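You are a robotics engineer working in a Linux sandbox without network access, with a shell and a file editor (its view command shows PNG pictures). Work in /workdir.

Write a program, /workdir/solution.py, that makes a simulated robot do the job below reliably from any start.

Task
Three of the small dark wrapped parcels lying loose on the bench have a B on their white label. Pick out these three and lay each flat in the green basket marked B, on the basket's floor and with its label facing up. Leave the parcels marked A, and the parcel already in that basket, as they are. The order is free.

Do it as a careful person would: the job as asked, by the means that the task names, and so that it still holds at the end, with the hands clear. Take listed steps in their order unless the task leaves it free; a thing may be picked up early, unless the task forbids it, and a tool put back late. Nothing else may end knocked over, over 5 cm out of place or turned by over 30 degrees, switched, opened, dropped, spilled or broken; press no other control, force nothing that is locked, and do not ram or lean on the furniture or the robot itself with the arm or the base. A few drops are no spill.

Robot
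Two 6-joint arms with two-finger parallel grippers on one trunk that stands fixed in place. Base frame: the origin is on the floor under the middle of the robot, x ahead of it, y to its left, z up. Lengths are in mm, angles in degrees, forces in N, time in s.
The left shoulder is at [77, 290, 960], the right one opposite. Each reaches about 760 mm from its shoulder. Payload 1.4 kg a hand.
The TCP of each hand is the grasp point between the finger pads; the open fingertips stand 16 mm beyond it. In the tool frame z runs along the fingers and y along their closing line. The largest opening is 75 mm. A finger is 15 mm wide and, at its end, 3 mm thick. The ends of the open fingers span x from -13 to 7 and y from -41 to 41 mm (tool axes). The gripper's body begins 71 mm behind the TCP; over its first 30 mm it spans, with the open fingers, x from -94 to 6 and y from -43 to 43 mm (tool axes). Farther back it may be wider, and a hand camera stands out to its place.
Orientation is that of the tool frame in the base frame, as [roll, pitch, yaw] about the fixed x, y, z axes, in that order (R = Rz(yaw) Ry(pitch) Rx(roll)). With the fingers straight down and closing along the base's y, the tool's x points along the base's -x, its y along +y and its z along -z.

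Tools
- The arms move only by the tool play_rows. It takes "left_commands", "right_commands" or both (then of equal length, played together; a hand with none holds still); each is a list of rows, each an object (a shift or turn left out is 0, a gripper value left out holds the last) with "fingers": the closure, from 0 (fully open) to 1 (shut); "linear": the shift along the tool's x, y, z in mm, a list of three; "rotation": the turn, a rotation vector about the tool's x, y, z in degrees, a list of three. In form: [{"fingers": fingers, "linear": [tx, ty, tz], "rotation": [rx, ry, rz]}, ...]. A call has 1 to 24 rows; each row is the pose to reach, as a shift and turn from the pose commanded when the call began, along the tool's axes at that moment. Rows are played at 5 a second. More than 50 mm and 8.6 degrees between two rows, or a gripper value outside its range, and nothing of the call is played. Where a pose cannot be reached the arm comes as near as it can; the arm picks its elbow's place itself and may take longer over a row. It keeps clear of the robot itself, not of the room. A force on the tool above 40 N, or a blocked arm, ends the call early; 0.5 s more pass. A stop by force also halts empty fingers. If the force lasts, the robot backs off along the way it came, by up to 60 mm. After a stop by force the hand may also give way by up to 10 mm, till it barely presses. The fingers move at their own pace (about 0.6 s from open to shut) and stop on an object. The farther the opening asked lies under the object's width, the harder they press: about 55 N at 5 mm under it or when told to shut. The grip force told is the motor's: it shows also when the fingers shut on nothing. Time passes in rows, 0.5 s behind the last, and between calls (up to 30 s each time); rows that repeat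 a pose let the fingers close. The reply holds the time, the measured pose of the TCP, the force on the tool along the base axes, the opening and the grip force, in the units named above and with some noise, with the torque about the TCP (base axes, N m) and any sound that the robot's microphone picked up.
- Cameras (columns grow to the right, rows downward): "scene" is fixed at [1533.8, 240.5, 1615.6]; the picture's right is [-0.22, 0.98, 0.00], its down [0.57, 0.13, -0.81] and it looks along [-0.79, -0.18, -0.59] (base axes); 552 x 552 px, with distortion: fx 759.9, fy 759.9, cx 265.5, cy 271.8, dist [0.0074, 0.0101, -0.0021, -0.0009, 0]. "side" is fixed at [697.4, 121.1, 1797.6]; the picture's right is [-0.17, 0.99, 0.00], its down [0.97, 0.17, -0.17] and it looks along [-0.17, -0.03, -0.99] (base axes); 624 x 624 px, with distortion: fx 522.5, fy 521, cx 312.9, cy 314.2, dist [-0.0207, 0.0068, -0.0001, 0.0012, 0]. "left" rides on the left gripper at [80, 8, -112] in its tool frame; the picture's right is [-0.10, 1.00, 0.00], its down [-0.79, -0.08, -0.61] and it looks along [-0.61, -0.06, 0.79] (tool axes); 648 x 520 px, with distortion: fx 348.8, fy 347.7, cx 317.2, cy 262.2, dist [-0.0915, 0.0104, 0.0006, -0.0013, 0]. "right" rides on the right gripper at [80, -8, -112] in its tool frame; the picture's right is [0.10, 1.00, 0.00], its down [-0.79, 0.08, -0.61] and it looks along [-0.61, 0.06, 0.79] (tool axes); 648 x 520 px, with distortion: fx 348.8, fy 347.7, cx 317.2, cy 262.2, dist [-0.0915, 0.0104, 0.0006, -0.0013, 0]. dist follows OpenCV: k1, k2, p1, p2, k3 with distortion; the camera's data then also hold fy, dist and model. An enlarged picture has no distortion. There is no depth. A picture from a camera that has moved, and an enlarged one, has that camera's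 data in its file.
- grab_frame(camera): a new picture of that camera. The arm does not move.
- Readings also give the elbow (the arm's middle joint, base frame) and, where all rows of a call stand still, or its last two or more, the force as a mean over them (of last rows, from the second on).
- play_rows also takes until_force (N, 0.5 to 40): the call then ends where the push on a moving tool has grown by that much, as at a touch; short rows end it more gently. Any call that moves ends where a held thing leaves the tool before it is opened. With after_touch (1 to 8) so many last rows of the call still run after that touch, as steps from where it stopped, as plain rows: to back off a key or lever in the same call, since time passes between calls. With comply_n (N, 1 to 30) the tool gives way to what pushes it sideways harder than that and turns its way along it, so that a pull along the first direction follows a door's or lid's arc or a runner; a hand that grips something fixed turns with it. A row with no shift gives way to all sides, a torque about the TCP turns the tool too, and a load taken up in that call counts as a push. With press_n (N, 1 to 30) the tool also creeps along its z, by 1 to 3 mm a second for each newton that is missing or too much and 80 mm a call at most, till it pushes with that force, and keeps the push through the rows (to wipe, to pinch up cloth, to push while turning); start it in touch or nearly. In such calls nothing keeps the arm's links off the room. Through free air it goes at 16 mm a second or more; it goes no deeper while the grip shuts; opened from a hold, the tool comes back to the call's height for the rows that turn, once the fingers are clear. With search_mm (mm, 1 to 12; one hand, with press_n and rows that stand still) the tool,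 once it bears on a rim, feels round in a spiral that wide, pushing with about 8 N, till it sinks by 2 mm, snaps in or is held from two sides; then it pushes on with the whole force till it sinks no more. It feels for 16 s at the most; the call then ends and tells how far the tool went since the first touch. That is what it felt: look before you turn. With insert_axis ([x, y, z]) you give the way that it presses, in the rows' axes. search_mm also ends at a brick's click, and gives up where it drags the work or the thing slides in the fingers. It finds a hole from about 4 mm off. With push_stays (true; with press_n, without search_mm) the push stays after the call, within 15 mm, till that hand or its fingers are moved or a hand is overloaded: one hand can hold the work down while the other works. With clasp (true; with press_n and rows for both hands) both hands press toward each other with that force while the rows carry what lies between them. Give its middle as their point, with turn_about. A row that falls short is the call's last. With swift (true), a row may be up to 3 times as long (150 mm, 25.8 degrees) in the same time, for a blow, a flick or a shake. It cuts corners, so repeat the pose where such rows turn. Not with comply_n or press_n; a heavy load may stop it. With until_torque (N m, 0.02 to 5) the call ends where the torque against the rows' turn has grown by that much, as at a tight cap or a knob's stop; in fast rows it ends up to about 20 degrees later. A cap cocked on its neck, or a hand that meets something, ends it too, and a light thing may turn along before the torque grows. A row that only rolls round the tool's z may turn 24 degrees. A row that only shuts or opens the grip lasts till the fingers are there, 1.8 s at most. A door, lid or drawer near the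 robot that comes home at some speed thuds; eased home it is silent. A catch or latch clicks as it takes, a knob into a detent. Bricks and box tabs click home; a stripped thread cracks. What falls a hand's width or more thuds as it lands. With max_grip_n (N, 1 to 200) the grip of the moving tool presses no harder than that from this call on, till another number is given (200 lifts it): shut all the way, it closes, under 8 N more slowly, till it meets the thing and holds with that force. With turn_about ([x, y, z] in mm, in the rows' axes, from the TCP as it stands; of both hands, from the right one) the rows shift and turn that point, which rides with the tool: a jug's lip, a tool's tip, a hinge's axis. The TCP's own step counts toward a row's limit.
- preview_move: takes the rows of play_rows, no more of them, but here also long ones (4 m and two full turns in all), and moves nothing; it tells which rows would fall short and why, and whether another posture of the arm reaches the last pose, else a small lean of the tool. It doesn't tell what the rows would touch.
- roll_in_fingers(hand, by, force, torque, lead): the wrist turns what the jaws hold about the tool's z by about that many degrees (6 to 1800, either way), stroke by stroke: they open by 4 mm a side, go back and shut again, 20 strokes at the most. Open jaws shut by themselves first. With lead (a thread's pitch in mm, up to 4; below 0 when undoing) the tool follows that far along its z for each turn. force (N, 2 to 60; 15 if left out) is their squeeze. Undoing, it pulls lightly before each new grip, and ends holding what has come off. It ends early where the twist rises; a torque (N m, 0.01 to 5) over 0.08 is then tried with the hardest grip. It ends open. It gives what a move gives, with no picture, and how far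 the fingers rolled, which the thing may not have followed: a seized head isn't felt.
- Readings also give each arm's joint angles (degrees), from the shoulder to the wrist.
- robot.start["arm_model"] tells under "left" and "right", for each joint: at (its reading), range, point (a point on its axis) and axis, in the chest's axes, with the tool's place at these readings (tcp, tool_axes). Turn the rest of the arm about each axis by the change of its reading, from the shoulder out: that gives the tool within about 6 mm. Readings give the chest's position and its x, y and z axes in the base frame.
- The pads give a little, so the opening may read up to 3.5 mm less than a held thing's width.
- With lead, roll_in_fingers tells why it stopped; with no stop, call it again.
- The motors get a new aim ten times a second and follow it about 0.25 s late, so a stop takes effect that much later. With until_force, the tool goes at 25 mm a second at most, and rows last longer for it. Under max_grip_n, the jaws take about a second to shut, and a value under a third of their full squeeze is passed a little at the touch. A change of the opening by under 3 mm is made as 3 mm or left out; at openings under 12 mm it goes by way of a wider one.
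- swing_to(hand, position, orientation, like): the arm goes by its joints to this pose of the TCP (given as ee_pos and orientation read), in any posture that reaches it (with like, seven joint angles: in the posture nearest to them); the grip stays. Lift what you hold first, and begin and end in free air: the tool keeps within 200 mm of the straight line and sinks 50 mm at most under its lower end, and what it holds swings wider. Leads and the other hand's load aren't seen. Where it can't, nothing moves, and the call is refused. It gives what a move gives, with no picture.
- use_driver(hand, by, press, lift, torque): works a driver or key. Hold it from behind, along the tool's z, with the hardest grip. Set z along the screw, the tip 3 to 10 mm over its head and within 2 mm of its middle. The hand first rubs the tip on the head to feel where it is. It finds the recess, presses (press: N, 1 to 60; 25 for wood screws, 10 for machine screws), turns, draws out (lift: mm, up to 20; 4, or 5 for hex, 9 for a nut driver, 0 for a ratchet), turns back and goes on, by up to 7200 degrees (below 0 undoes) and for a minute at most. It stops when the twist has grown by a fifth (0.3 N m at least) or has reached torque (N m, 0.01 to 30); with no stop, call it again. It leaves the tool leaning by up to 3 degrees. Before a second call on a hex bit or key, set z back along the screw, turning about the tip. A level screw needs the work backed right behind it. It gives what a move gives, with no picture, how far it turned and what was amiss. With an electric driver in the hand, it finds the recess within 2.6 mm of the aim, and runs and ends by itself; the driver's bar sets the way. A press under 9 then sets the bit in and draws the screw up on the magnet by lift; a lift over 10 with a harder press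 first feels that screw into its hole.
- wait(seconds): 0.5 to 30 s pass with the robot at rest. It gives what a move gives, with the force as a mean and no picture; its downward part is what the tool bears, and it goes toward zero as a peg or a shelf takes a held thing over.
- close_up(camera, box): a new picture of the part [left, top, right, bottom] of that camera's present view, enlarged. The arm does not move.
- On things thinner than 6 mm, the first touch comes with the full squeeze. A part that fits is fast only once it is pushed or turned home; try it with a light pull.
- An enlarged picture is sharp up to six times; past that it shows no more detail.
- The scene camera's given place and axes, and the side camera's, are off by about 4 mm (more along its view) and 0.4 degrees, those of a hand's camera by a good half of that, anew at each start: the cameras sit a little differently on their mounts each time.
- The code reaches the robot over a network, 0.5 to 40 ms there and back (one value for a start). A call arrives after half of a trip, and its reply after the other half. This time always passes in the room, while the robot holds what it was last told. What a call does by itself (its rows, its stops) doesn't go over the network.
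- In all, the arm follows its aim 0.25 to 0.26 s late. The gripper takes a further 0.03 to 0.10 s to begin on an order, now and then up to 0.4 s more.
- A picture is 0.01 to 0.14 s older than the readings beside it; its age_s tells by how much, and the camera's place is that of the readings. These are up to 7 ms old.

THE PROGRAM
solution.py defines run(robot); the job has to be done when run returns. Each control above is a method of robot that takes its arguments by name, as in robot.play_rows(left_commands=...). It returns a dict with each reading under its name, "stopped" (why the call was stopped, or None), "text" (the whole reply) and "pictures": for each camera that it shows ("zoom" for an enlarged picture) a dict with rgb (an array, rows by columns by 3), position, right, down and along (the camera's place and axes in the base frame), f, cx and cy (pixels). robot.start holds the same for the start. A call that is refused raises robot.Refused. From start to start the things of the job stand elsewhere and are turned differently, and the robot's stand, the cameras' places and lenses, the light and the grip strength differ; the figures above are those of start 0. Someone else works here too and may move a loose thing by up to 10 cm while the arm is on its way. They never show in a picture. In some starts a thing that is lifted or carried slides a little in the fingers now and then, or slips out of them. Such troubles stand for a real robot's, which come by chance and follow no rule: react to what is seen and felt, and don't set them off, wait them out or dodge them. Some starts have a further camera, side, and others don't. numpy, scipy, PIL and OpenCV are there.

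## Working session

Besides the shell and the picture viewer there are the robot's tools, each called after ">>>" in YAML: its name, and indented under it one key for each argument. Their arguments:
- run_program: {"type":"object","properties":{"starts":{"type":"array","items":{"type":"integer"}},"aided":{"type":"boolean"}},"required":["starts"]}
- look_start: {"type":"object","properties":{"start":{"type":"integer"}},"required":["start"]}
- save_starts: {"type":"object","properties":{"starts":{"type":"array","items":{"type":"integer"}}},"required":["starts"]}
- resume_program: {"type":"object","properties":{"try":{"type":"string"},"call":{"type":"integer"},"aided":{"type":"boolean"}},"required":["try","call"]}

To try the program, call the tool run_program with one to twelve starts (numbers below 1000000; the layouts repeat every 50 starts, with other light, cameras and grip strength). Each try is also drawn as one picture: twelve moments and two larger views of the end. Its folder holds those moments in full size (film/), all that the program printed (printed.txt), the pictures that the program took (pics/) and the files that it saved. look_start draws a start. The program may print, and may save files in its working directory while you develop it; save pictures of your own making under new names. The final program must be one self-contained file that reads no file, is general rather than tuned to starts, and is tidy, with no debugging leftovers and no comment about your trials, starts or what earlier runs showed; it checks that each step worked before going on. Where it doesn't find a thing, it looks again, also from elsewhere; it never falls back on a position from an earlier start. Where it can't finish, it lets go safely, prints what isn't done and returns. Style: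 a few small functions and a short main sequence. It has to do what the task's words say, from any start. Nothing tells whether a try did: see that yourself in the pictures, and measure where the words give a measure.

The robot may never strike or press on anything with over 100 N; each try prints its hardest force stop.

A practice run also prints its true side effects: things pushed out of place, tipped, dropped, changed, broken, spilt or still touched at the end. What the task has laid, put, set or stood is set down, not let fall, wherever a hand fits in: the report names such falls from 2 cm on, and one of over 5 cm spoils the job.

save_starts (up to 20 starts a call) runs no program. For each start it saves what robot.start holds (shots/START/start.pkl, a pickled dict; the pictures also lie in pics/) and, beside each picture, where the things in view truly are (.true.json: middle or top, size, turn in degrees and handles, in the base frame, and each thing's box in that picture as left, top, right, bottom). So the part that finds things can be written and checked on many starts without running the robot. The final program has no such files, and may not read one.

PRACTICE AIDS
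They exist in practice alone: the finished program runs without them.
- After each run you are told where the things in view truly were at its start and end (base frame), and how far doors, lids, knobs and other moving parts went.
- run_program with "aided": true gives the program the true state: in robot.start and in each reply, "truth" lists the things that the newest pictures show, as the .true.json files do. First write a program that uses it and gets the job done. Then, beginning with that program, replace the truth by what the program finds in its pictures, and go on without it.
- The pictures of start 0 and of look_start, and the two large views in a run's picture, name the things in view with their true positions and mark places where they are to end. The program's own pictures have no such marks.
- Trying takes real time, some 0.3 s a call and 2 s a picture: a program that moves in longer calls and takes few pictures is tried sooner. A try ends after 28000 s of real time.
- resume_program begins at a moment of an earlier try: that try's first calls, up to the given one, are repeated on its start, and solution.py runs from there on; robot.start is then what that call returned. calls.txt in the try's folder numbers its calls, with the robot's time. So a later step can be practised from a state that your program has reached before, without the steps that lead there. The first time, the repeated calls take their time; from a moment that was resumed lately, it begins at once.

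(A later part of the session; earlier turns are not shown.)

View /workdir/dev/v1.png

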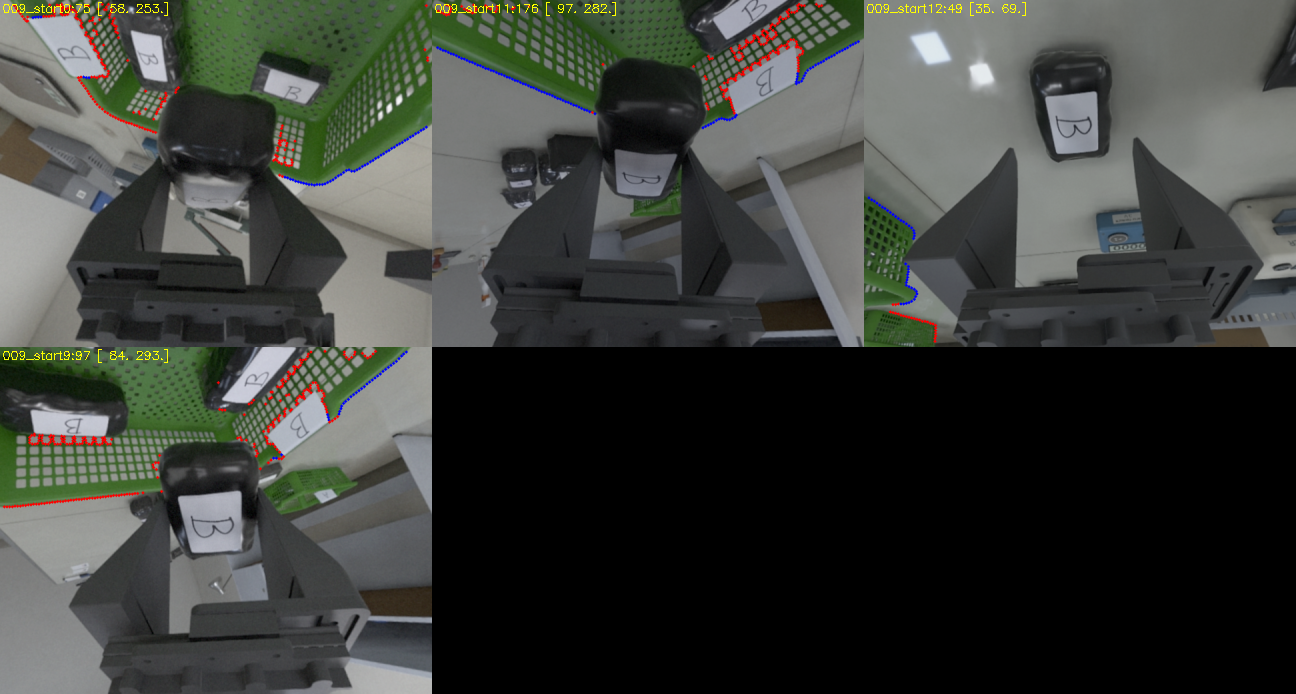

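```bash
cd /workdir && cat src/a_geometry.py && cat src/b_vision.py
```

```text
"""Lay the three loose parcels marked B flat, label up, into the green basket marked B.

Lengths are in mm and angles in degrees, in the robot's base frame. A pose is a point and a
rotation matrix; the geometry takes whole arrays of poses at once.
"""
from dataclasses import dataclass, replace
from itertools import combinations, product

import cv2
import numpy as np
from scipy.ndimage import map_coordinates
from scipy.optimize import least_squares
from scipy.spatial.transform import Rotation

WANTED = 3                      # parcels to be put into the basket
BENCH, FLOOR, RIM = 750, 754, 847   # heights of the bench, the basket's floor and its rim
CARRY = 920                     # height of the TCP from which all it holds clears the rim
GRIP_FORCE = 22                 # N, gentle enough for a light carton
OPENING = 75                    # the fingers' widest
RELEASE = 10                    # how much wider than a parcel they open to let it go
TIGHT = 4                       # a grip that costs more is not tried
SLIDE_PRESS = 22                # how far under a parcel's top the fingers aim to draw it, 600 mm out
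ROUNDS = 12                     # steps of the job, failed ones included, before it is given up
CLOSE = 2000                    # pixels that a label fills when it is seen from close by
LEANS = range(-15, 41, 5)       # of the fingers on a parcel

# Parcel formats: length, width and height, and the label's length and width.
LOOSE_FORMATS = [((78, 44, 23), (52.5, 33.2)), ((86, 57, 33), (52, 34.3)), ((109, 50, 42), (60.8, 31.1))]
RESIDENT_FORMAT = ((131, 71, 48), (66, 35))     # the parcel that lies in the basket already
# Level sections of the basket's outside: height, half length, half width, corner radius.
SECTIONS = np.vstack([np.linspace((750.5, 143.3, 105.1, 18), (830, 157.9, 119.5, 18), 12),
                      [(830.5, 170.5, 134.5, 32.5), (838.7, 169.1, 133.1, 31.1),
                       (843.5, 165.1, 129.1, 27.1), (845, 170, 46, 3), (850, 165, 46, 3)]])

SHOULDER = {'left': np.array([60., 300, 960]), 'right': np.array([60., -300, 960])}
UPPER_ARM, FOREARM, WRIST, SHOULDER_OFFSET = 264, 252.3, 74, 20
TCP_FROM_WRIST = np.array([44.3, 0, 166.3])
JOINT_RANGE = np.array([(-110, -25, 14, -86, -80, -114), (110, 115, 145, 86, 80, 114)])
PAD = np.array([-6., 0, 5])     # middle of the grip in the tool frame
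UP = np.array([0., 0, 1])


class Setback(Exception):
    """A step did not work; the hand is safe and the bench has to be looked at again."""


# ---------------------------------------------------------------- geometry

def unit(vectors):
    return vectors / (np.linalg.norm(vectors, axis=-1, keepdims=True) + 1e-12)


def inverse(R):
    return np.swapaxes(R, -1, -2)


def apply(R, vectors):
    return (R @ np.asarray(vectors, float)[..., None])[..., 0]


def spin(axis, angle):
    """Rotation about the x, y or z axis (0, 1, 2)."""
    i, j = (axis + 1) % 3, (axis + 2) % 3
    R = np.zeros(np.shape(angle) + (3, 3))
    R[..., axis, axis] = 1
    R[..., i, i] = R[..., j, j] = np.cos(np.radians(angle))
    R[..., j, i] = np.sin(np.radians(angle))
    R[..., i, j] = -R[..., j, i]
    return R


def turn(vector):
    return Rotation.from_rotvec(vector, degrees=True).as_matrix()


def turn_vector(R):
    return Rotation.from_matrix(R).as_rotvec(degrees=True)


def bearing(vectors):
    return np.degrees(np.arctan2(vectors[..., 1], vectors[..., 0]))


def tool(yaw, lean=0, roll=0):
    """Fingers down, then leant forward along yaw and rolled to the left of it."""
    return spin(2, yaw) @ spin(0, roll) @ spin(1, 180 - lean)


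def between(start, end, fraction):
    """The pose at that fraction of the straight way from one pose to another."""
    return (start[0] + fraction * (end[0] - start[0]),
            turn(fraction * turn_vector(end[1] @ inverse(start[1]))) @ start[1])


def chain(corners, step):
    """Points about a step apart along a line through the corners."""
    corners = np.array(corners, float)
    return np.vstack([np.linspace(a, b, int(np.linalg.norm(b - a) / step) + 1, endpoint=False)
                      for a, b in zip(corners, corners[1:])] + [corners[-1:]])


def corner_gap(a, b):
    """Signed distance from the region a < 0 and b < 0."""
    return np.sqrt(np.maximum(a, 0) ** 2 + np.maximum(b, 0) ** 2) + np.minimum(np.maximum(a, b), 0)


def rounded_gap(points, half_length, half_width, radius):
    """Signed distance, seen from above, from a rectangle with round corners."""
    return corner_gap(np.abs(points[..., 0]) - half_length + radius,
                      np.abs(points[..., 1]) - half_width + radius) - radius


@dataclass(eq=False)
class Basket:
    p: np.ndarray               # its middle, at height 0
    R: np.ndarray

    def gap(self, points):
        """Signed distance of points from its walls."""
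        local = (points - self.p) @ self.R
        inside = np.minimum(local[..., 2] - FLOOR, 85) / 6 - rounded_gap(local, 140, 103.5, 16)
        outside = rounded_gap(local, 171, 134.5, 32)
        return corner_gap(np.maximum(inside, outside), local[..., 2] - RIM)

    def holds(self, points, margin=0):
        return rounded_gap((points - self.p) @ self.R, 155, 119, 25) < margin


@dataclass(eq=False)
class Parcel:
    p: np.ndarray               # middle of its top, with the label
    R: np.ndarray               # x along it, z out of the label
    size: tuple
    label: tuple = None
    state: str = 'loose'        # then 'released' and 'settled'; or 'resident' or 'other'
    pixels: float = 0           # size of its label in the best picture so far

    def gap(self, points):
        local = (points - self.p[..., None, :]) @ self.R
        return corner_gap(rounded_gap(local, self.size[0] / 2, self.size[1] / 2, 6), local[..., 2])

    def outline(self):
        """The corners of its top, and points round and along its bottom."""
        length, width, height = self.size
        top = np.array([(1, 1, 0), (-1, 1, 0), (-1, -1, 0), (1, -1, 0), (1, 1, 0)])
        top = top * (length / 2 - 1, width / 2 - 1, 0)
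        bottom = np.vstack([chain(top, 30)[1:], np.outer((-0.25, 0, 0.25), (length, 0, 0))])
        points = np.vstack([top[:4], bottom - height * UP])
        return self.p[..., None, :] + points @ inverse(self.R)

    def tilt(self):
        return np.degrees(np.arccos(min(self.R[2, 2], 1)))

    def carried(self, p, R):
        """This parcel, given in the tool frame, when the tool is at the pose."""
        return replace(self, p=p + apply(R, self.p), R=R @ self.R)


def pose_of(side, joints):
    """The tool's pose for six joint angles; the elbow is straight at 0."""
    swing, shoulder, elbow, wrist, roll, twist = np.moveaxis(joints, -1, 0)
    arm = SHOULDER_OFFSET * np.array([1., 0, 0])
    pitch = 0
    for joint, length in ((shoulder, UPPER_ARM), (elbow, FOREARM), (wrist, WRIST)):
        pitch = pitch + joint
        arm = arm + length * spin(1, pitch)[..., 2]
    R = spin(2, swing) @ spin(1, pitch) @ spin(0, roll) @ spin(2, twist)
    return SHOULDER[side] + apply(spin(2, swing), arm) + R @ TCP_FROM_WRIST, R


def joints_of(side, p, R):
    """The joint angles for a pose; the elbow's comes out below 0 where it is out of reach."""
    wrist = p - R @ TCP_FROM_WRIST - SHOULDER[side]
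    M = spin(2, -bearing(wrist)) @ R
    pitch = np.arctan2(M[..., 0, 2], M[..., 2, 2]) % (2 * np.pi)
    out = np.hypot(wrist[..., 0], wrist[..., 1]) - SHOULDER_OFFSET - WRIST * np.sin(pitch)
    up = wrist[..., 2] - WRIST * np.cos(pitch)
    cosine = (out ** 2 + up ** 2 - UPPER_ARM ** 2 - FOREARM ** 2) / (2 * UPPER_ARM * FOREARM)
    elbow = np.arccos(np.clip(cosine, -1, 1)) - np.maximum(cosine - 1, 0)
    shoulder = np.arctan2(out, up) - np.arctan2(FOREARM * np.sin(elbow),
                                                UPPER_ARM + FOREARM * np.cos(elbow))
    return np.degrees(np.stack([np.radians(bearing(wrist)), shoulder, elbow, pitch - shoulder - elbow,
                                -np.arcsin(M[..., 1, 2]), np.arctan2(M[..., 1, 0], M[..., 1, 1])], -1))


def hand_points(opening):
    """Points on the fingers, body and camera in the tool frame, and the radius round each."""
    finger = np.vstack([chain([(-12, 3, 16), (-62, 23, -42), (-93, 27, -54), (5, 27, -54), (5, 3, 16)], 17),
                        [(5, 27, -66), (5, 0, 16), (-12, 0, 16), (5, 0, -4), (-26, 0, -4)]])
    body = chain([(-94, 14, -72), (-94, 43, -72), (6, 43, -72), (6, 14, -72)], 30)
    half = np.vstack([finger, body]) + np.multiply.outer(
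        np.asarray(opening) / 2, [(0, 1, 0)] * len(finger) + [(0, 0, 0)] * len(body))
    camera = np.linspace((6, 0, -119), (86, 0, -119), 6) + 0 * half[..., :1, :]
    points = np.concatenate([half, half * (1, -1, 1), camera], -2)
    return points, np.r_[np.zeros(2 * half.shape[-2]), 9, 9, 9, 9, 11, 17]


# ---------------------------------------------------------------- pictures

class View:
    """A picture without its distortion, and the pose of its camera."""

    def __init__(self, picture):
        self.K = np.array([(picture['f'], 0, picture['cx']),
                           (0, picture.get('fy', picture['f']), picture['cy']), (0, 0, 1)])
        self.p = np.array(picture['position'], float)
        self.R = np.column_stack([picture['right'], picture['down'], picture['along']])
        rgb = picture['rgb']
        if 'dist' in picture:
            rgb = cv2.undistort(rgb, self.K, np.array(picture['dist'], float))
        self.grey = cv2.cvtColor(rgb, cv2.COLOR_RGB2GRAY).astype(np.float32)
        red, green, blue = cv2.split(cv2.GaussianBlur(rgb, (0, 0), 0.8).astype(np.float32))
        self.green = (green - np.maximum(red, blue)) / (green + 12)

    def project(self, points):
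        seen = (points - self.p) @ self.R @ self.K.T
        return seen[..., :2] / np.maximum(seen[..., 2:], 1)

    def rays(self, pixels):
        """Directions of pixels in the camera's axes."""
        return np.insert(np.asarray(pixels, float), 2, 1, -1) @ np.linalg.inv(self.K).T

    def cast(self, pixels, point, normal=UP):
        """Where the pixels lie on a plane that faces the camera."""
        rays = self.rays(pixels) @ self.R.T
        return self.p + rays * (((point - self.p) @ normal) / np.minimum(rays @ normal, -1e-3))[..., None]


def sample(image, pixels):
    return map_coordinates(image, [pixels[..., 1], pixels[..., 0]], order=1, mode='nearest')


def green_blobs(view):
    mask = cv2.morphologyEx(np.uint8(view.green > 0.13), cv2.MORPH_OPEN, np.ones((3, 3), np.uint8))
    contours, _ = cv2.findContours(mask, cv2.RETR_EXTERNAL, cv2.CHAIN_APPROX_NONE)
    return [contour[:, 0].astype(float) for contour in contours if cv2.contourArea(contour) > 400]


def green_edge(view, blobs):
    """Pixels where the blobs stand out against the bench, and the outward direction at each."""
    pixels = np.vstack([blob[::4] for blob in blobs])
    along = np.vstack([(np.roll(blob, -3, 0) - np.roll(blob, 3, 0))[::4] for blob in blobs])
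    outward = unit(along[:, ::-1] * (-1, 1))
    lit = np.median(view.grey[view.green > 0.13])
    clear = ((pixels > 5).all(1) & (pixels + 6 < view.grey.shape[::-1]).all(1)
             & (sample(view.grey, pixels + 4 * outward) > 0.9 * lit)
             & (sample(view.green, pixels + 9 * outward) < 0.1))
    return pixels[clear], outward[clear]


def fit_outline(view, edge, placed, mean, cov):
    """Refine an estimate so that the basket's outline falls on the green edge.

    placed(x) gives the camera's pose and the basket for the unknowns x. Returns their new mean
    and covariance, and how many edge pixels agree with them.
    """
    def gaps(x, pixels):
        p, R, basket = placed(x)
        rays = view.rays(pixels) @ R.T
        reach = (SECTIONS[:, 0] - p[2]) / np.minimum(rays[:, 2:], -0.02)
        points = (p - basket.p + rays[:, None] * reach[..., None]) @ basket.R
        return rounded_gap(points, *SECTIONS[:, 1:].T).min(1)

    def residuals(x):
        miss = gaps(x, pixels) / mm_per_pixel / tolerance
        return np.r_[0.3 * np.sign(miss) * np.sqrt(np.log1p(miss ** 2)), whiten @ (x - mean)]

    pixels, outward = edge
    whiten, x = np.linalg.inv(np.linalg.cholesky(cov)), mean
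    for tolerance in (25, 10, 4, 1.5):
        least = np.linalg.norm(placed(x)[0] - placed(x)[2].p - RIM * UP) / view.K[0, 0] / 2
        mm_per_pixel = np.maximum(np.abs(gaps(x, pixels + outward) - gaps(x, pixels)), least)
        fit = least_squares(residuals, x, max_nfev=25)
        x = fit.x
    agree = np.sum(np.abs(gaps(x, pixels) / mm_per_pixel) < 2)
    return x, np.linalg.inv(fit.jac.T @ fit.jac), agree


def find_basket(view, known, error):
    """The green basket nearest to the robot in a fixed camera's view, and that camera's error.

    The first picture of a camera is made to agree with a known basket; later ones keep the
    camera's error and show whether the basket has moved. Returns None on failure.
    """
    def placed(x):
        return view.p + x[3:6], turn(x[6:]) @ view.R, Basket(np.r_[x[:2], 0], spin(2, x[2]))

    def middle(blob):
        return view.cast((blob.min(0) + blob.max(0)) / 2, (BENCH + RIM) / 2 * UP)

    doubts = (40, 0.1, 0.005) if error is not None else (0.1 if known else 40, 7, 0.3)
    cov, error = np.diag(np.repeat(doubts, 3) ** 2), np.zeros(6) if error is None else error
    for blob in sorted(green_blobs(view), key=lambda blob: np.linalg.norm(middle(blob))):
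        edge = green_edge(view, [blob])
        guesses = ([(*known.p[:2], bearing(known.R[:, 0]))] if known
                   else [(*middle(blob)[:2], yaw) for yaw in (0, 60, -60)])
        if len(edge[0]) > 60 and (not known or np.linalg.norm((middle(blob) - known.p)[:2]) < 180):
            x, _, agree = max((fit_outline(view, edge, placed, np.r_[guess, error], cov)
                               for guess in guesses), key=lambda fit: fit[2])
            if agree > 0.5 * len(edge[0]):
                return placed(x)[2], x[3:]
    return None


def sharpen(grey, quad):
    """Move the sides of a bright quadrangle onto its edges; also tells how clear those are."""
    middle = quad.mean(0)
    white = np.percentile(sample(grey, middle + np.linspace(0.2, 0.8, 6)[:, None, None] * (quad - middle)), 65)
    lines, clear = [], []
    for a, b in zip(quad, np.roll(quad, -1, 0)):
        outward = unit((b - a)[::-1] * (1, -1))
        outward *= np.sign(outward @ (a - middle))
        across = np.linspace(-1, 1, 25) * (2.5 + 0.03 * np.linalg.norm(b - a))
        side = np.linspace(a, b, 26)[2:-2]
        profiles = sample(grey, side[:, None] + across[:, None] * outward)
        paper = profiles[:, :6].max(1)
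        step = (profiles[:, -8:].min(1) < 0.62 * paper) & (paper > 0.6 * white)
        if step.sum() < 5:
            return quad, 0
        drop = -np.diff(profiles)
        drop = np.maximum(drop - 0.5 * np.abs(drop.max(1, keepdims=True)), 1e-9)
        edge = side + (drop @ (across[1:] + across[:-1]) / 2 / drop.sum(1))[:, None] * outward
        dx, dy, x, y = cv2.fitLine(np.float32(edge[step]), cv2.DIST_HUBER, 0.4, 0.01, 0.01).ravel()
        lines.append(np.array([dy, -dx, dx * y - dy * x], float))
        clear.append(np.mean(step & (np.abs(edge @ lines[-1][:2] + lines[-1][2]) < across[-1] / 4)))
    corners = np.cross(np.roll(lines, 1, 0), lines)
    return corners[:, :2] / (corners[:, 2:] + 1e-12), (min(clear) + np.mean(clear)) / 2


def find_labels(view):
    """The corners of all bright quadrangles that stand on something darker."""
    smooth, found = cv2.GaussianBlur(view.grey, (0, 0), 0.6), []
    for level in np.geomspace(55, 215, 14):
        for contour in cv2.findContours(np.uint8(smooth > level), cv2.RETR_LIST, cv2.CHAIN_APPROX_SIMPLE)[0]:
            hull = cv2.convexHull(contour)
            area = cv2.contourArea(hull)
            if len(hull) < 4 or not 200 < area < 0.2 * smooth.size or cv2.contourArea(contour) < 0.65 * area:
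                continue
            quad = np.float32(cv2.approxPolyN(hull, 4).reshape(-1, 2))
            if len(quad) == 4 and area > 0.88 * cv2.contourArea(quad):
                quad, clear = sharpen(view.grey, quad.astype(float))
                quad, clear = sharpen(view.grey, quad) if clear > 0.3 else (quad, 0)
                if clear > 0.55:
                    found.append((clear, quad))
    labels = []
    for _, quad in sorted(found, key=lambda entry: -entry[0]):
        if all(cv2.pointPolygonTest(np.float32(other), quad.mean(0), False) < 0 for other in labels):
            labels.append(quad)
    return labels


def lay_out(view, quad, point, normal=UP):
    """A label's corners, counterclockwise from the start of a long side, in pixels and on a plane."""
    corners = view.cast(quad, point, normal)
    sides = np.roll(corners, -1, 0) - corners
    order = np.arange(4) if np.cross(sides[0], sides[1]) @ normal > 0 else np.array([1, 0, 3, 2])
    if np.linalg.norm(sides[0] - sides[2]) < np.linalg.norm(sides[1] - sides[3]):
        order = np.roll(order, 1)
    return quad[order], corners[order]


def letter_templates(strokes, widths):
    """A letter's pen strokes, drawn in many sizes, widths and turns."""
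    templates = []
    for size, width, quarter, slant in product((15, 18, 21, 24), widths, range(4), (-8, 0, 8)):
        shape = spin(2, 90 * quarter + slant)[:2, :2] * (size * width, size) * 4
        lines = [np.int32((np.array(stroke) / 10 - 0.5) @ shape.T + 72) for stroke in strokes]
        drawn = cv2.polylines(np.zeros((144, 144), np.float32), lines, False, 1, 3)
        templates.append(cv2.GaussianBlur(drawn, (0, 0), 4)[2::4, 2::4].copy())
    return templates


LETTERS = {'A': letter_templates([[(0, 10), (5, 0), (10, 10)], [(1, 6), (9, 6)]], (0.6, 0.75, 0.9)),
           'B': letter_templates([[(1, 0), (1, 10)], [(0, 0), (6, 0), (8.5, 1.5), (7.5, 3.5), (3.5, 4.7),
                                                      (8.5, 5.8), (10, 7.8), (7, 9.7), (0, 10)]], (0.45, 0.57, 0.7))}


def read_letter(view, quad):
    """'A' or 'B' for a label's corners as lay_out orders them, or None."""
    warp = cv2.getPerspectiveTransform(np.float32(quad), np.float32([(-4, 68), (106, 68), (106, -4), (-4, -4)]))
    patch = cv2.warpPerspective(view.grey, warp, (102, 64))
    paper = cv2.morphologyEx(patch, cv2.MORPH_CLOSE, np.ones((11, 11), np.uint8))
    ink = cv2.resize(1 - patch / (paper + 1), None, fx=0.5, fy=0.5, interpolation=cv2.INTER_AREA)
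    ink = cv2.GaussianBlur(np.pad(np.maximum(ink - np.median(ink), 0), 8), (0, 0), 0.8)
    match = {letter: max(cv2.matchTemplate(ink, template, cv2.TM_CCOEFF_NORMED).max() for template in templates)
             for letter, templates in LETTERS.items()}
    best = max(match, key=match.get)
    return best if match[best] > max(0.72, min(match.values()) + 0.05) else None


def fit_label(view, quad, size, label, point, normal=UP, height_doubt=4, tilt_doubt=6):
    """The parcel whose label has these corners and lies about in the given plane, and the misfit."""
    def parcel(x):
        return Parcel(corners.mean(0) + R @ x[:3], R @ turn(x[3:]), size, label)

    def residuals(x):
        found = parcel(x)
        miss = view.project(found.p + model @ found.R.T) - quad
        return np.r_[miss.ravel() / 0.6, x[2] / height_doubt, x[3:5] / tilt_doubt]

    quad, corners = lay_out(view, quad, point, normal)
    along = unit(corners[1] + corners[2] - corners[0] - corners[3])
    R = np.column_stack([along, np.cross(normal, along), normal])
    model = np.array([(-1, -1, 0), (1, -1, 0), (1, 1, 0), (-1, 1, 0)]) * (*label, 0) / 2
    fit = least_squares(residuals, np.zeros(6), max_nfev=30)
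    return parcel(fit.x), np.sqrt(2 * fit.cost)


def locate(view, expected, leeway):
    """A known parcel as its label's edges show it, or None.

    The leeway is how far it may be from the expected pose, along and about its own axes.
    """
    def parcel(x):
        return replace(expected, p=expected.p + x[..., :3] @ expected.R.T, R=expected.R @ turn(x[..., 3:]))

    def contrast(x):
        moved = parcel(x)
        points = moved.p[:, None, None] + rings @ inverse(moved.R)[:, None]
        bright = sample(brightness, view.project(points))
        return np.tanh((bright[:, :3] - bright[:, 3:]) / 0.6).mean((1, 2))

    brightness, leeway = np.log(cv2.GaussianBlur(view.grey, (0, 0), 0.7) + 5), np.array(leeway, float)
    square = chain([(-1, -1, 0), (1, -1, 0), (1, 1, 0), (-1, 1, 0), (-1, -1, 0)], 0.22)
    rings = np.array([square * (*np.divide(expected.label, 2) + out, 0) for out in (-0.7, -2, -4, 0.7, 2, 4)])
    x = minimise(lambda x: 0.03 * np.sum((x / leeway) ** 2, 1) - contrast(x), -leeway, leeway, (5, 5))
    grazing = unit(view.p - expected.p) @ expected.R[:, 2] < 0.33
    return None if grazing or contrast(x[None])[0] < 0.45 else parcel(x)


def wrapper(view, quad):
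    """1 where the picture is as dark as a wrapper beside this label, 0 where green, else -1."""
    white = np.median(sample(view.grey, np.linspace(quad, quad.mean(0), 5)[1:3]))
    return np.where(view.green > 0.13, 0, np.where(view.grey < 0.36 * white, 1, -1))


def identify(view, quad, formats, support):
    """The parcel with this label, in the format that best fits the label and the dark shape round it."""
    def score(parcel, misfit):
        mask = np.zeros(dark.shape, np.uint8)
        body = replace(parcel, size=np.subtract(parcel.size, (3, 3, 2))).outline()
        cv2.fillConvexPoly(mask, cv2.convexHull(np.int32(view.project(body).round())), 1)
        cv2.fillConvexPoly(mask, np.int32(quad.round()), 0)
        mm_per_pixel = (parcel.p - view.p) @ view.R[:, 2] / view.K[0, 0]
        return dark[mask > 0].sum() * mm_per_pixel ** 2 - 120 * misfit

    dark = wrapper(view, quad)
    fits = [fit_label(view, quad, size, label, (support + size[2] - 1) * UP) for size, label in formats]
    return max(fits, key=lambda fit: score(*fit))[0]


def labels_on_wrappers(view):
    """Each label of a likely size that has something dark round it, and its corners in the room."""
    for quad in find_labels(view):
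        quad, corners = lay_out(view, quad, (BENCH + 35) * UP)
        sides = np.linalg.norm(corners - np.roll(corners, 1, 0), axis=1)
        if sides.min() > 20 and sides.max() < 95:
            wider = corners + 4 * unit(corners - corners.mean(0))
            ring = view.project(chain([*wider, wider[0]], 5))
            if np.mean(sample(wrapper(view, quad).astype(float), ring) > 0) > 0.45:
                yield quad, corners
```

```bash
cd /workdir && cat src/c_plan.py
```

```text
# ---------------------------------------------------------------- planning

def risk(margin):
    """What it costs to leave only that margin, in mm or degrees."""
    return 10 * np.exp(-np.maximum(margin, 0) / 3) - 4 * np.minimum(margin, 0)


def within_reach(arm, p, R, most=28):
    """The pose, tilted away from the shoulder just as far as the arm needs to reach it."""
    radial = spin(2, bearing(p - SHOULDER[arm.side]))
    tilts = np.arange(0, most + 1, 4).reshape((-1,) + (1,) * (p.ndim - 1))
    options = radial @ spin(1, -tilts) @ inverse(radial) @ R
    best = np.argmax(np.minimum(arm.slack(p, options), 12) - tilts / 20, 0)
    return p, np.take_along_axis(options, np.asarray(best)[None, ..., None, None], 0)[0]


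def above(arm, p, R):
    """The pose at carrying height from which the fingers come down edgewise to this one."""
    way = UP - R[..., 2:, 1] * R[..., :, 1]
    return within_reach(arm, p + way * (CARRY - p[..., 2:]) / way[..., 2:], R)


def over(arm, pose, height):
    """The pose at that height on the way down to a pose."""
    top = above(arm, *pose)
    return between(pose, top, min(height / (top[0][2] - pose[0][2]), 1))


def swept(arm, pose, opening, load=None):
    """Points of the hand and its load on the way down to the poses, lowest first, their radii,
    and the least room that the joints have on that way."""
    points, radii = hand_points(opening)
    if load is not None:
        points = np.concatenate([np.broadcast_to(points, (len(load),) + points.shape), load], 1)
        radii = np.r_[radii, np.zeros(load.shape[1])]
    top = above(arm, *pose)
    way = [between(pose, top, fraction) for fraction in (0, 0.12, 0.26, 0.44, 0.65)]
    return (np.stack([p[:, None] + points @ inverse(R) for p, R in way]), radii,
            np.minimum(arm.slack(*pose), arm.slack(*top)))


def descent_cost(sweep, basket, things):
    """The risk of touching anything, or of running out of reach, on such a way."""
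    points, radii, slack = sweep
    gaps = [basket.gap(points)] + [thing.gap(points[:3]) for thing in things]
    return risk(np.min([(gap - radii).min((0, 2)) for gap in gaps], 0)) + risk(slack)


def improve(cost, x, low, high, rounds, share=1):
    """Random local search from each of the guesses x; returns them and their costs, best first.

    Each try changes that share of the unknowns.
    """
    rng = np.random.default_rng(0)
    costs = cost(x)
    for _ in range(rounds):
        spread = 0.15 * 0.04 ** rng.random((len(x), 1)) * (high - low) * (rng.random(x.shape) < share)
        trial = np.clip(x + spread * rng.normal(size=x.shape), low, high)
        trial_costs = cost(trial)
        x, costs = np.where((trial_costs < costs)[:, None], trial, x), np.minimum(costs, trial_costs)
    return x[np.argsort(costs)], np.sort(costs)


def good_guesses(cost, low, high, cell):
    """Good points of a box, drawn from different cells of its first axes, and their costs."""
    x = np.random.default_rng(0).uniform(low, high, (5000, len(low)))
    x = x[np.argsort(cost(x))]
    firsts = np.unique(x[:, :len(cell)] // cell, axis=0, return_index=True)[1]
    x = x[np.sort(firsts)[:160]]
    stray = np.r_[np.divide(cell, 2), (high - low)[len(cell):]]
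    return improve(cost, x, np.maximum(low, x - stray), np.minimum(high, x + stray), 25)


def minimise(cost, low, high, cell):
    return improve(cost, good_guesses(cost, low, high, cell)[0][:40], low, high, 100, 0.6)[0][0]


@dataclass
class Grasp:
    cost: float
    pose: tuple
    opening: float
    lean: float
    pads: np.ndarray            # where the pads take hold, from the middle of the parcel's top


def plan_grasps(arm, parcel, basket, things):
    """For each lean, the best grip across the parcel's width."""
    length, width, height = parcel.size
    lean, flip, roll, skew, offset, room = np.array(list(product(
        LEANS, (0, 180), range(-15, 16, 5), (-8, 0, 8), (-10, 0, 10), (6, 9, 13))), float).T
    opening = np.minimum(width + 2 * room, OPENING)
    too_low = np.maximum(3 - 0.3 * height + (opening / 2 + 3) * np.abs(np.sin(np.radians(roll))), 0)
    pads = np.c_[offset, 0 * offset, 13 - 0.7 * height + too_low]
    frame = parcel.R @ spin(2, flip)
    R = frame @ tool(skew, lean, roll)
    p = parcel.p + apply(frame, pads) - R @ PAD
    cost = (((lean - 10) / 45) ** 2 + np.maximum(lean - 25, 0) / 10 + (roll / 16) ** 2 + (skew / 14) ** 2 + (offset / 18) ** 2
            + (too_low / 4) ** 2 + (OPENING - opening) / 80)
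    near = arm.slack(p, R) > 0
    cost[~near] = 99
    if near.any():
        cost[near] += descent_cost(swept(arm, (p[near], R[near]), opening[near]), basket, [parcel, *things])
    best = [np.argmin(np.where(lean == each, cost, np.inf)) for each in LEANS]
    return [Grasp(cost[i], (p[i], R[i]), opening[i], lean[i], pads[i]) for i in best]


def in_hand(parcel, lean, pads):
    """The parcel in the tool frame, once the fingers have shut on it."""
    R = inverse(tool(0, lean))
    return replace(parcel, p=PAD - apply(R, pads), R=R)


def set_down(held, basket, slot):
    """For a slot (x, y in the basket; the tool's yaw, lean and roll): the tool's pose as the held
    parcel touches the floor, the parcel once it lies flat, and how far it sinks when let go."""
    R = tool(slot[..., 2], slot[..., 3], slot[..., 4])
    parcel = held.carried(np.zeros(3), R)
    bottom = parcel.p - held.size[2] * parcel.R[..., 2]
    sink = bottom[..., 2] - parcel.outline()[..., 2].min(-1)
    spot = basket.p + slot[..., :2] @ basket.R[:, :2].T + FLOOR * UP
    flat = replace(held, p=spot + held.size[2] * UP, R=spin(2, bearing(parcel.R[..., 0])), state='released')
    return (spot + sink[..., None] * UP - bottom, R), flat, sink


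def plan_layout(jobs, basket, things):
    """The grasp and slot for the first of the jobs (arm, parcel, grasps), such that the parcels of
    the others fit into the basket after it."""
    def evaluate(job, x, earlier=()):
        arm, parcel, grasps = job
        pick = np.minimum(x[:, 5] * len(grasps), len(grasps) - 1).astype(int)
        grasp_cost, lean, pads = (np.array([getattr(g, name) for g in grasps])[pick] for name in ('cost', 'lean', 'pads'))
        held = in_hand(parcel, lean, pads)
        pose, flat, sink = set_down(held, basket, x)
        sweep = swept(arm, pose, parcel.size[1] + RELEASE, held.outline())
        cost = grasp_cost + (sink / 9) ** 2 + descent_cost(sweep, basket, [*things, *earlier])
        return cost, flat, sweep[0][0], pick

    def joint_cost(x):
        total, earlier = 0, []
        for job, slot in zip(jobs, np.split(x, len(jobs), 1)):
            cost, flat, _, _ = evaluate(job, slot, earlier)
            total, earlier = total + cost, earlier + [flat]
        return total

    low, high = np.array([(-115, -80, -130, -15, -20, 0), (115, 80, 130, 50, 20, 1)])
    options = [good_guesses(lambda x: evaluate(job, x)[0], low, high, (25, 25, 45))[0] for job in jobs]
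    costs, flats, points, _ = zip(*map(evaluate, jobs, options))
    index = np.ix_(*(range(len(option)) for option in options))
    total = sum(cost[i] for cost, i in zip(costs, index))
    for a, b in combinations(range(len(jobs)), 2):
        total = total + risk(flats[a].gap(points[b][:, None]).min(-1) + 4)[index[b], index[a]]
    best = np.unravel_index(np.argsort(total, None)[:600:6], total.shape)
    x = np.hstack([option[i] for option, i in zip(options, best)])
    for count in (100, 30):
        x, total = improve(joint_cost, x[:count], np.tile(low, len(jobs)), np.tile(high, len(jobs)), 80, 0.25)
    return jobs[0][2][evaluate(jobs[0], x[:1])[3][0]], x[0, :5], total[0]


def plan_slide(arm, parcel, basket, things):
    """The poses between which shut fingers on its top draw a parcel to where it can be gripped."""
    def poses(x):
        shift, R = np.c_[x[:, :2], 0 * x[:, 0]], tool(*x[:, 2:].T)
        return shift, parcel.p - 0.3 * parcel.size[2] * unit(shift) - R @ (5, 0, 16), R

    def cost(x):
        shift, p, R = poses(x)
        total = np.linalg.norm(shift, axis=1) / 100 + (x[:, 3] / 50) ** 2 + (x[:, 4] / 40) ** 2
        for fraction in (0, 0.5, 1):
            total += descent_cost(swept(arm, (p + fraction * shift, R), 0), basket, things)
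        for fraction in (0.35, 0.7, 1):
            moved = parcel.outline() + fraction * shift[:, None]
            gap = np.min([thing.gap(moved).min(1) for thing in [basket, *things]], 0)
            total += risk(gap / 2) / 2
        goal = parcel.p + shift
        too_far = np.linalg.norm((goal - SHOULDER[arm.side])[:, :2], axis=1) - 500
        too_near = basket.p[0] - 120 - goal[:, 0]       # the bench is only known to reach so far
        return (total + np.maximum(50 - gap, 0) / 5 + np.maximum(too_far, 0) / 30
                + np.maximum(too_near, 0) / 5 * (shift[:, 0] < 0))

    low, high = np.array([(-160, -160, -130, 5, -35), (160, 160, 130, 55, 35)])
    shift, p, R = poses(minimise(cost, low, high, (40, 40, 45))[None])
    return (p[0], R[0]), (p[0] + shift[0], R[0])
```

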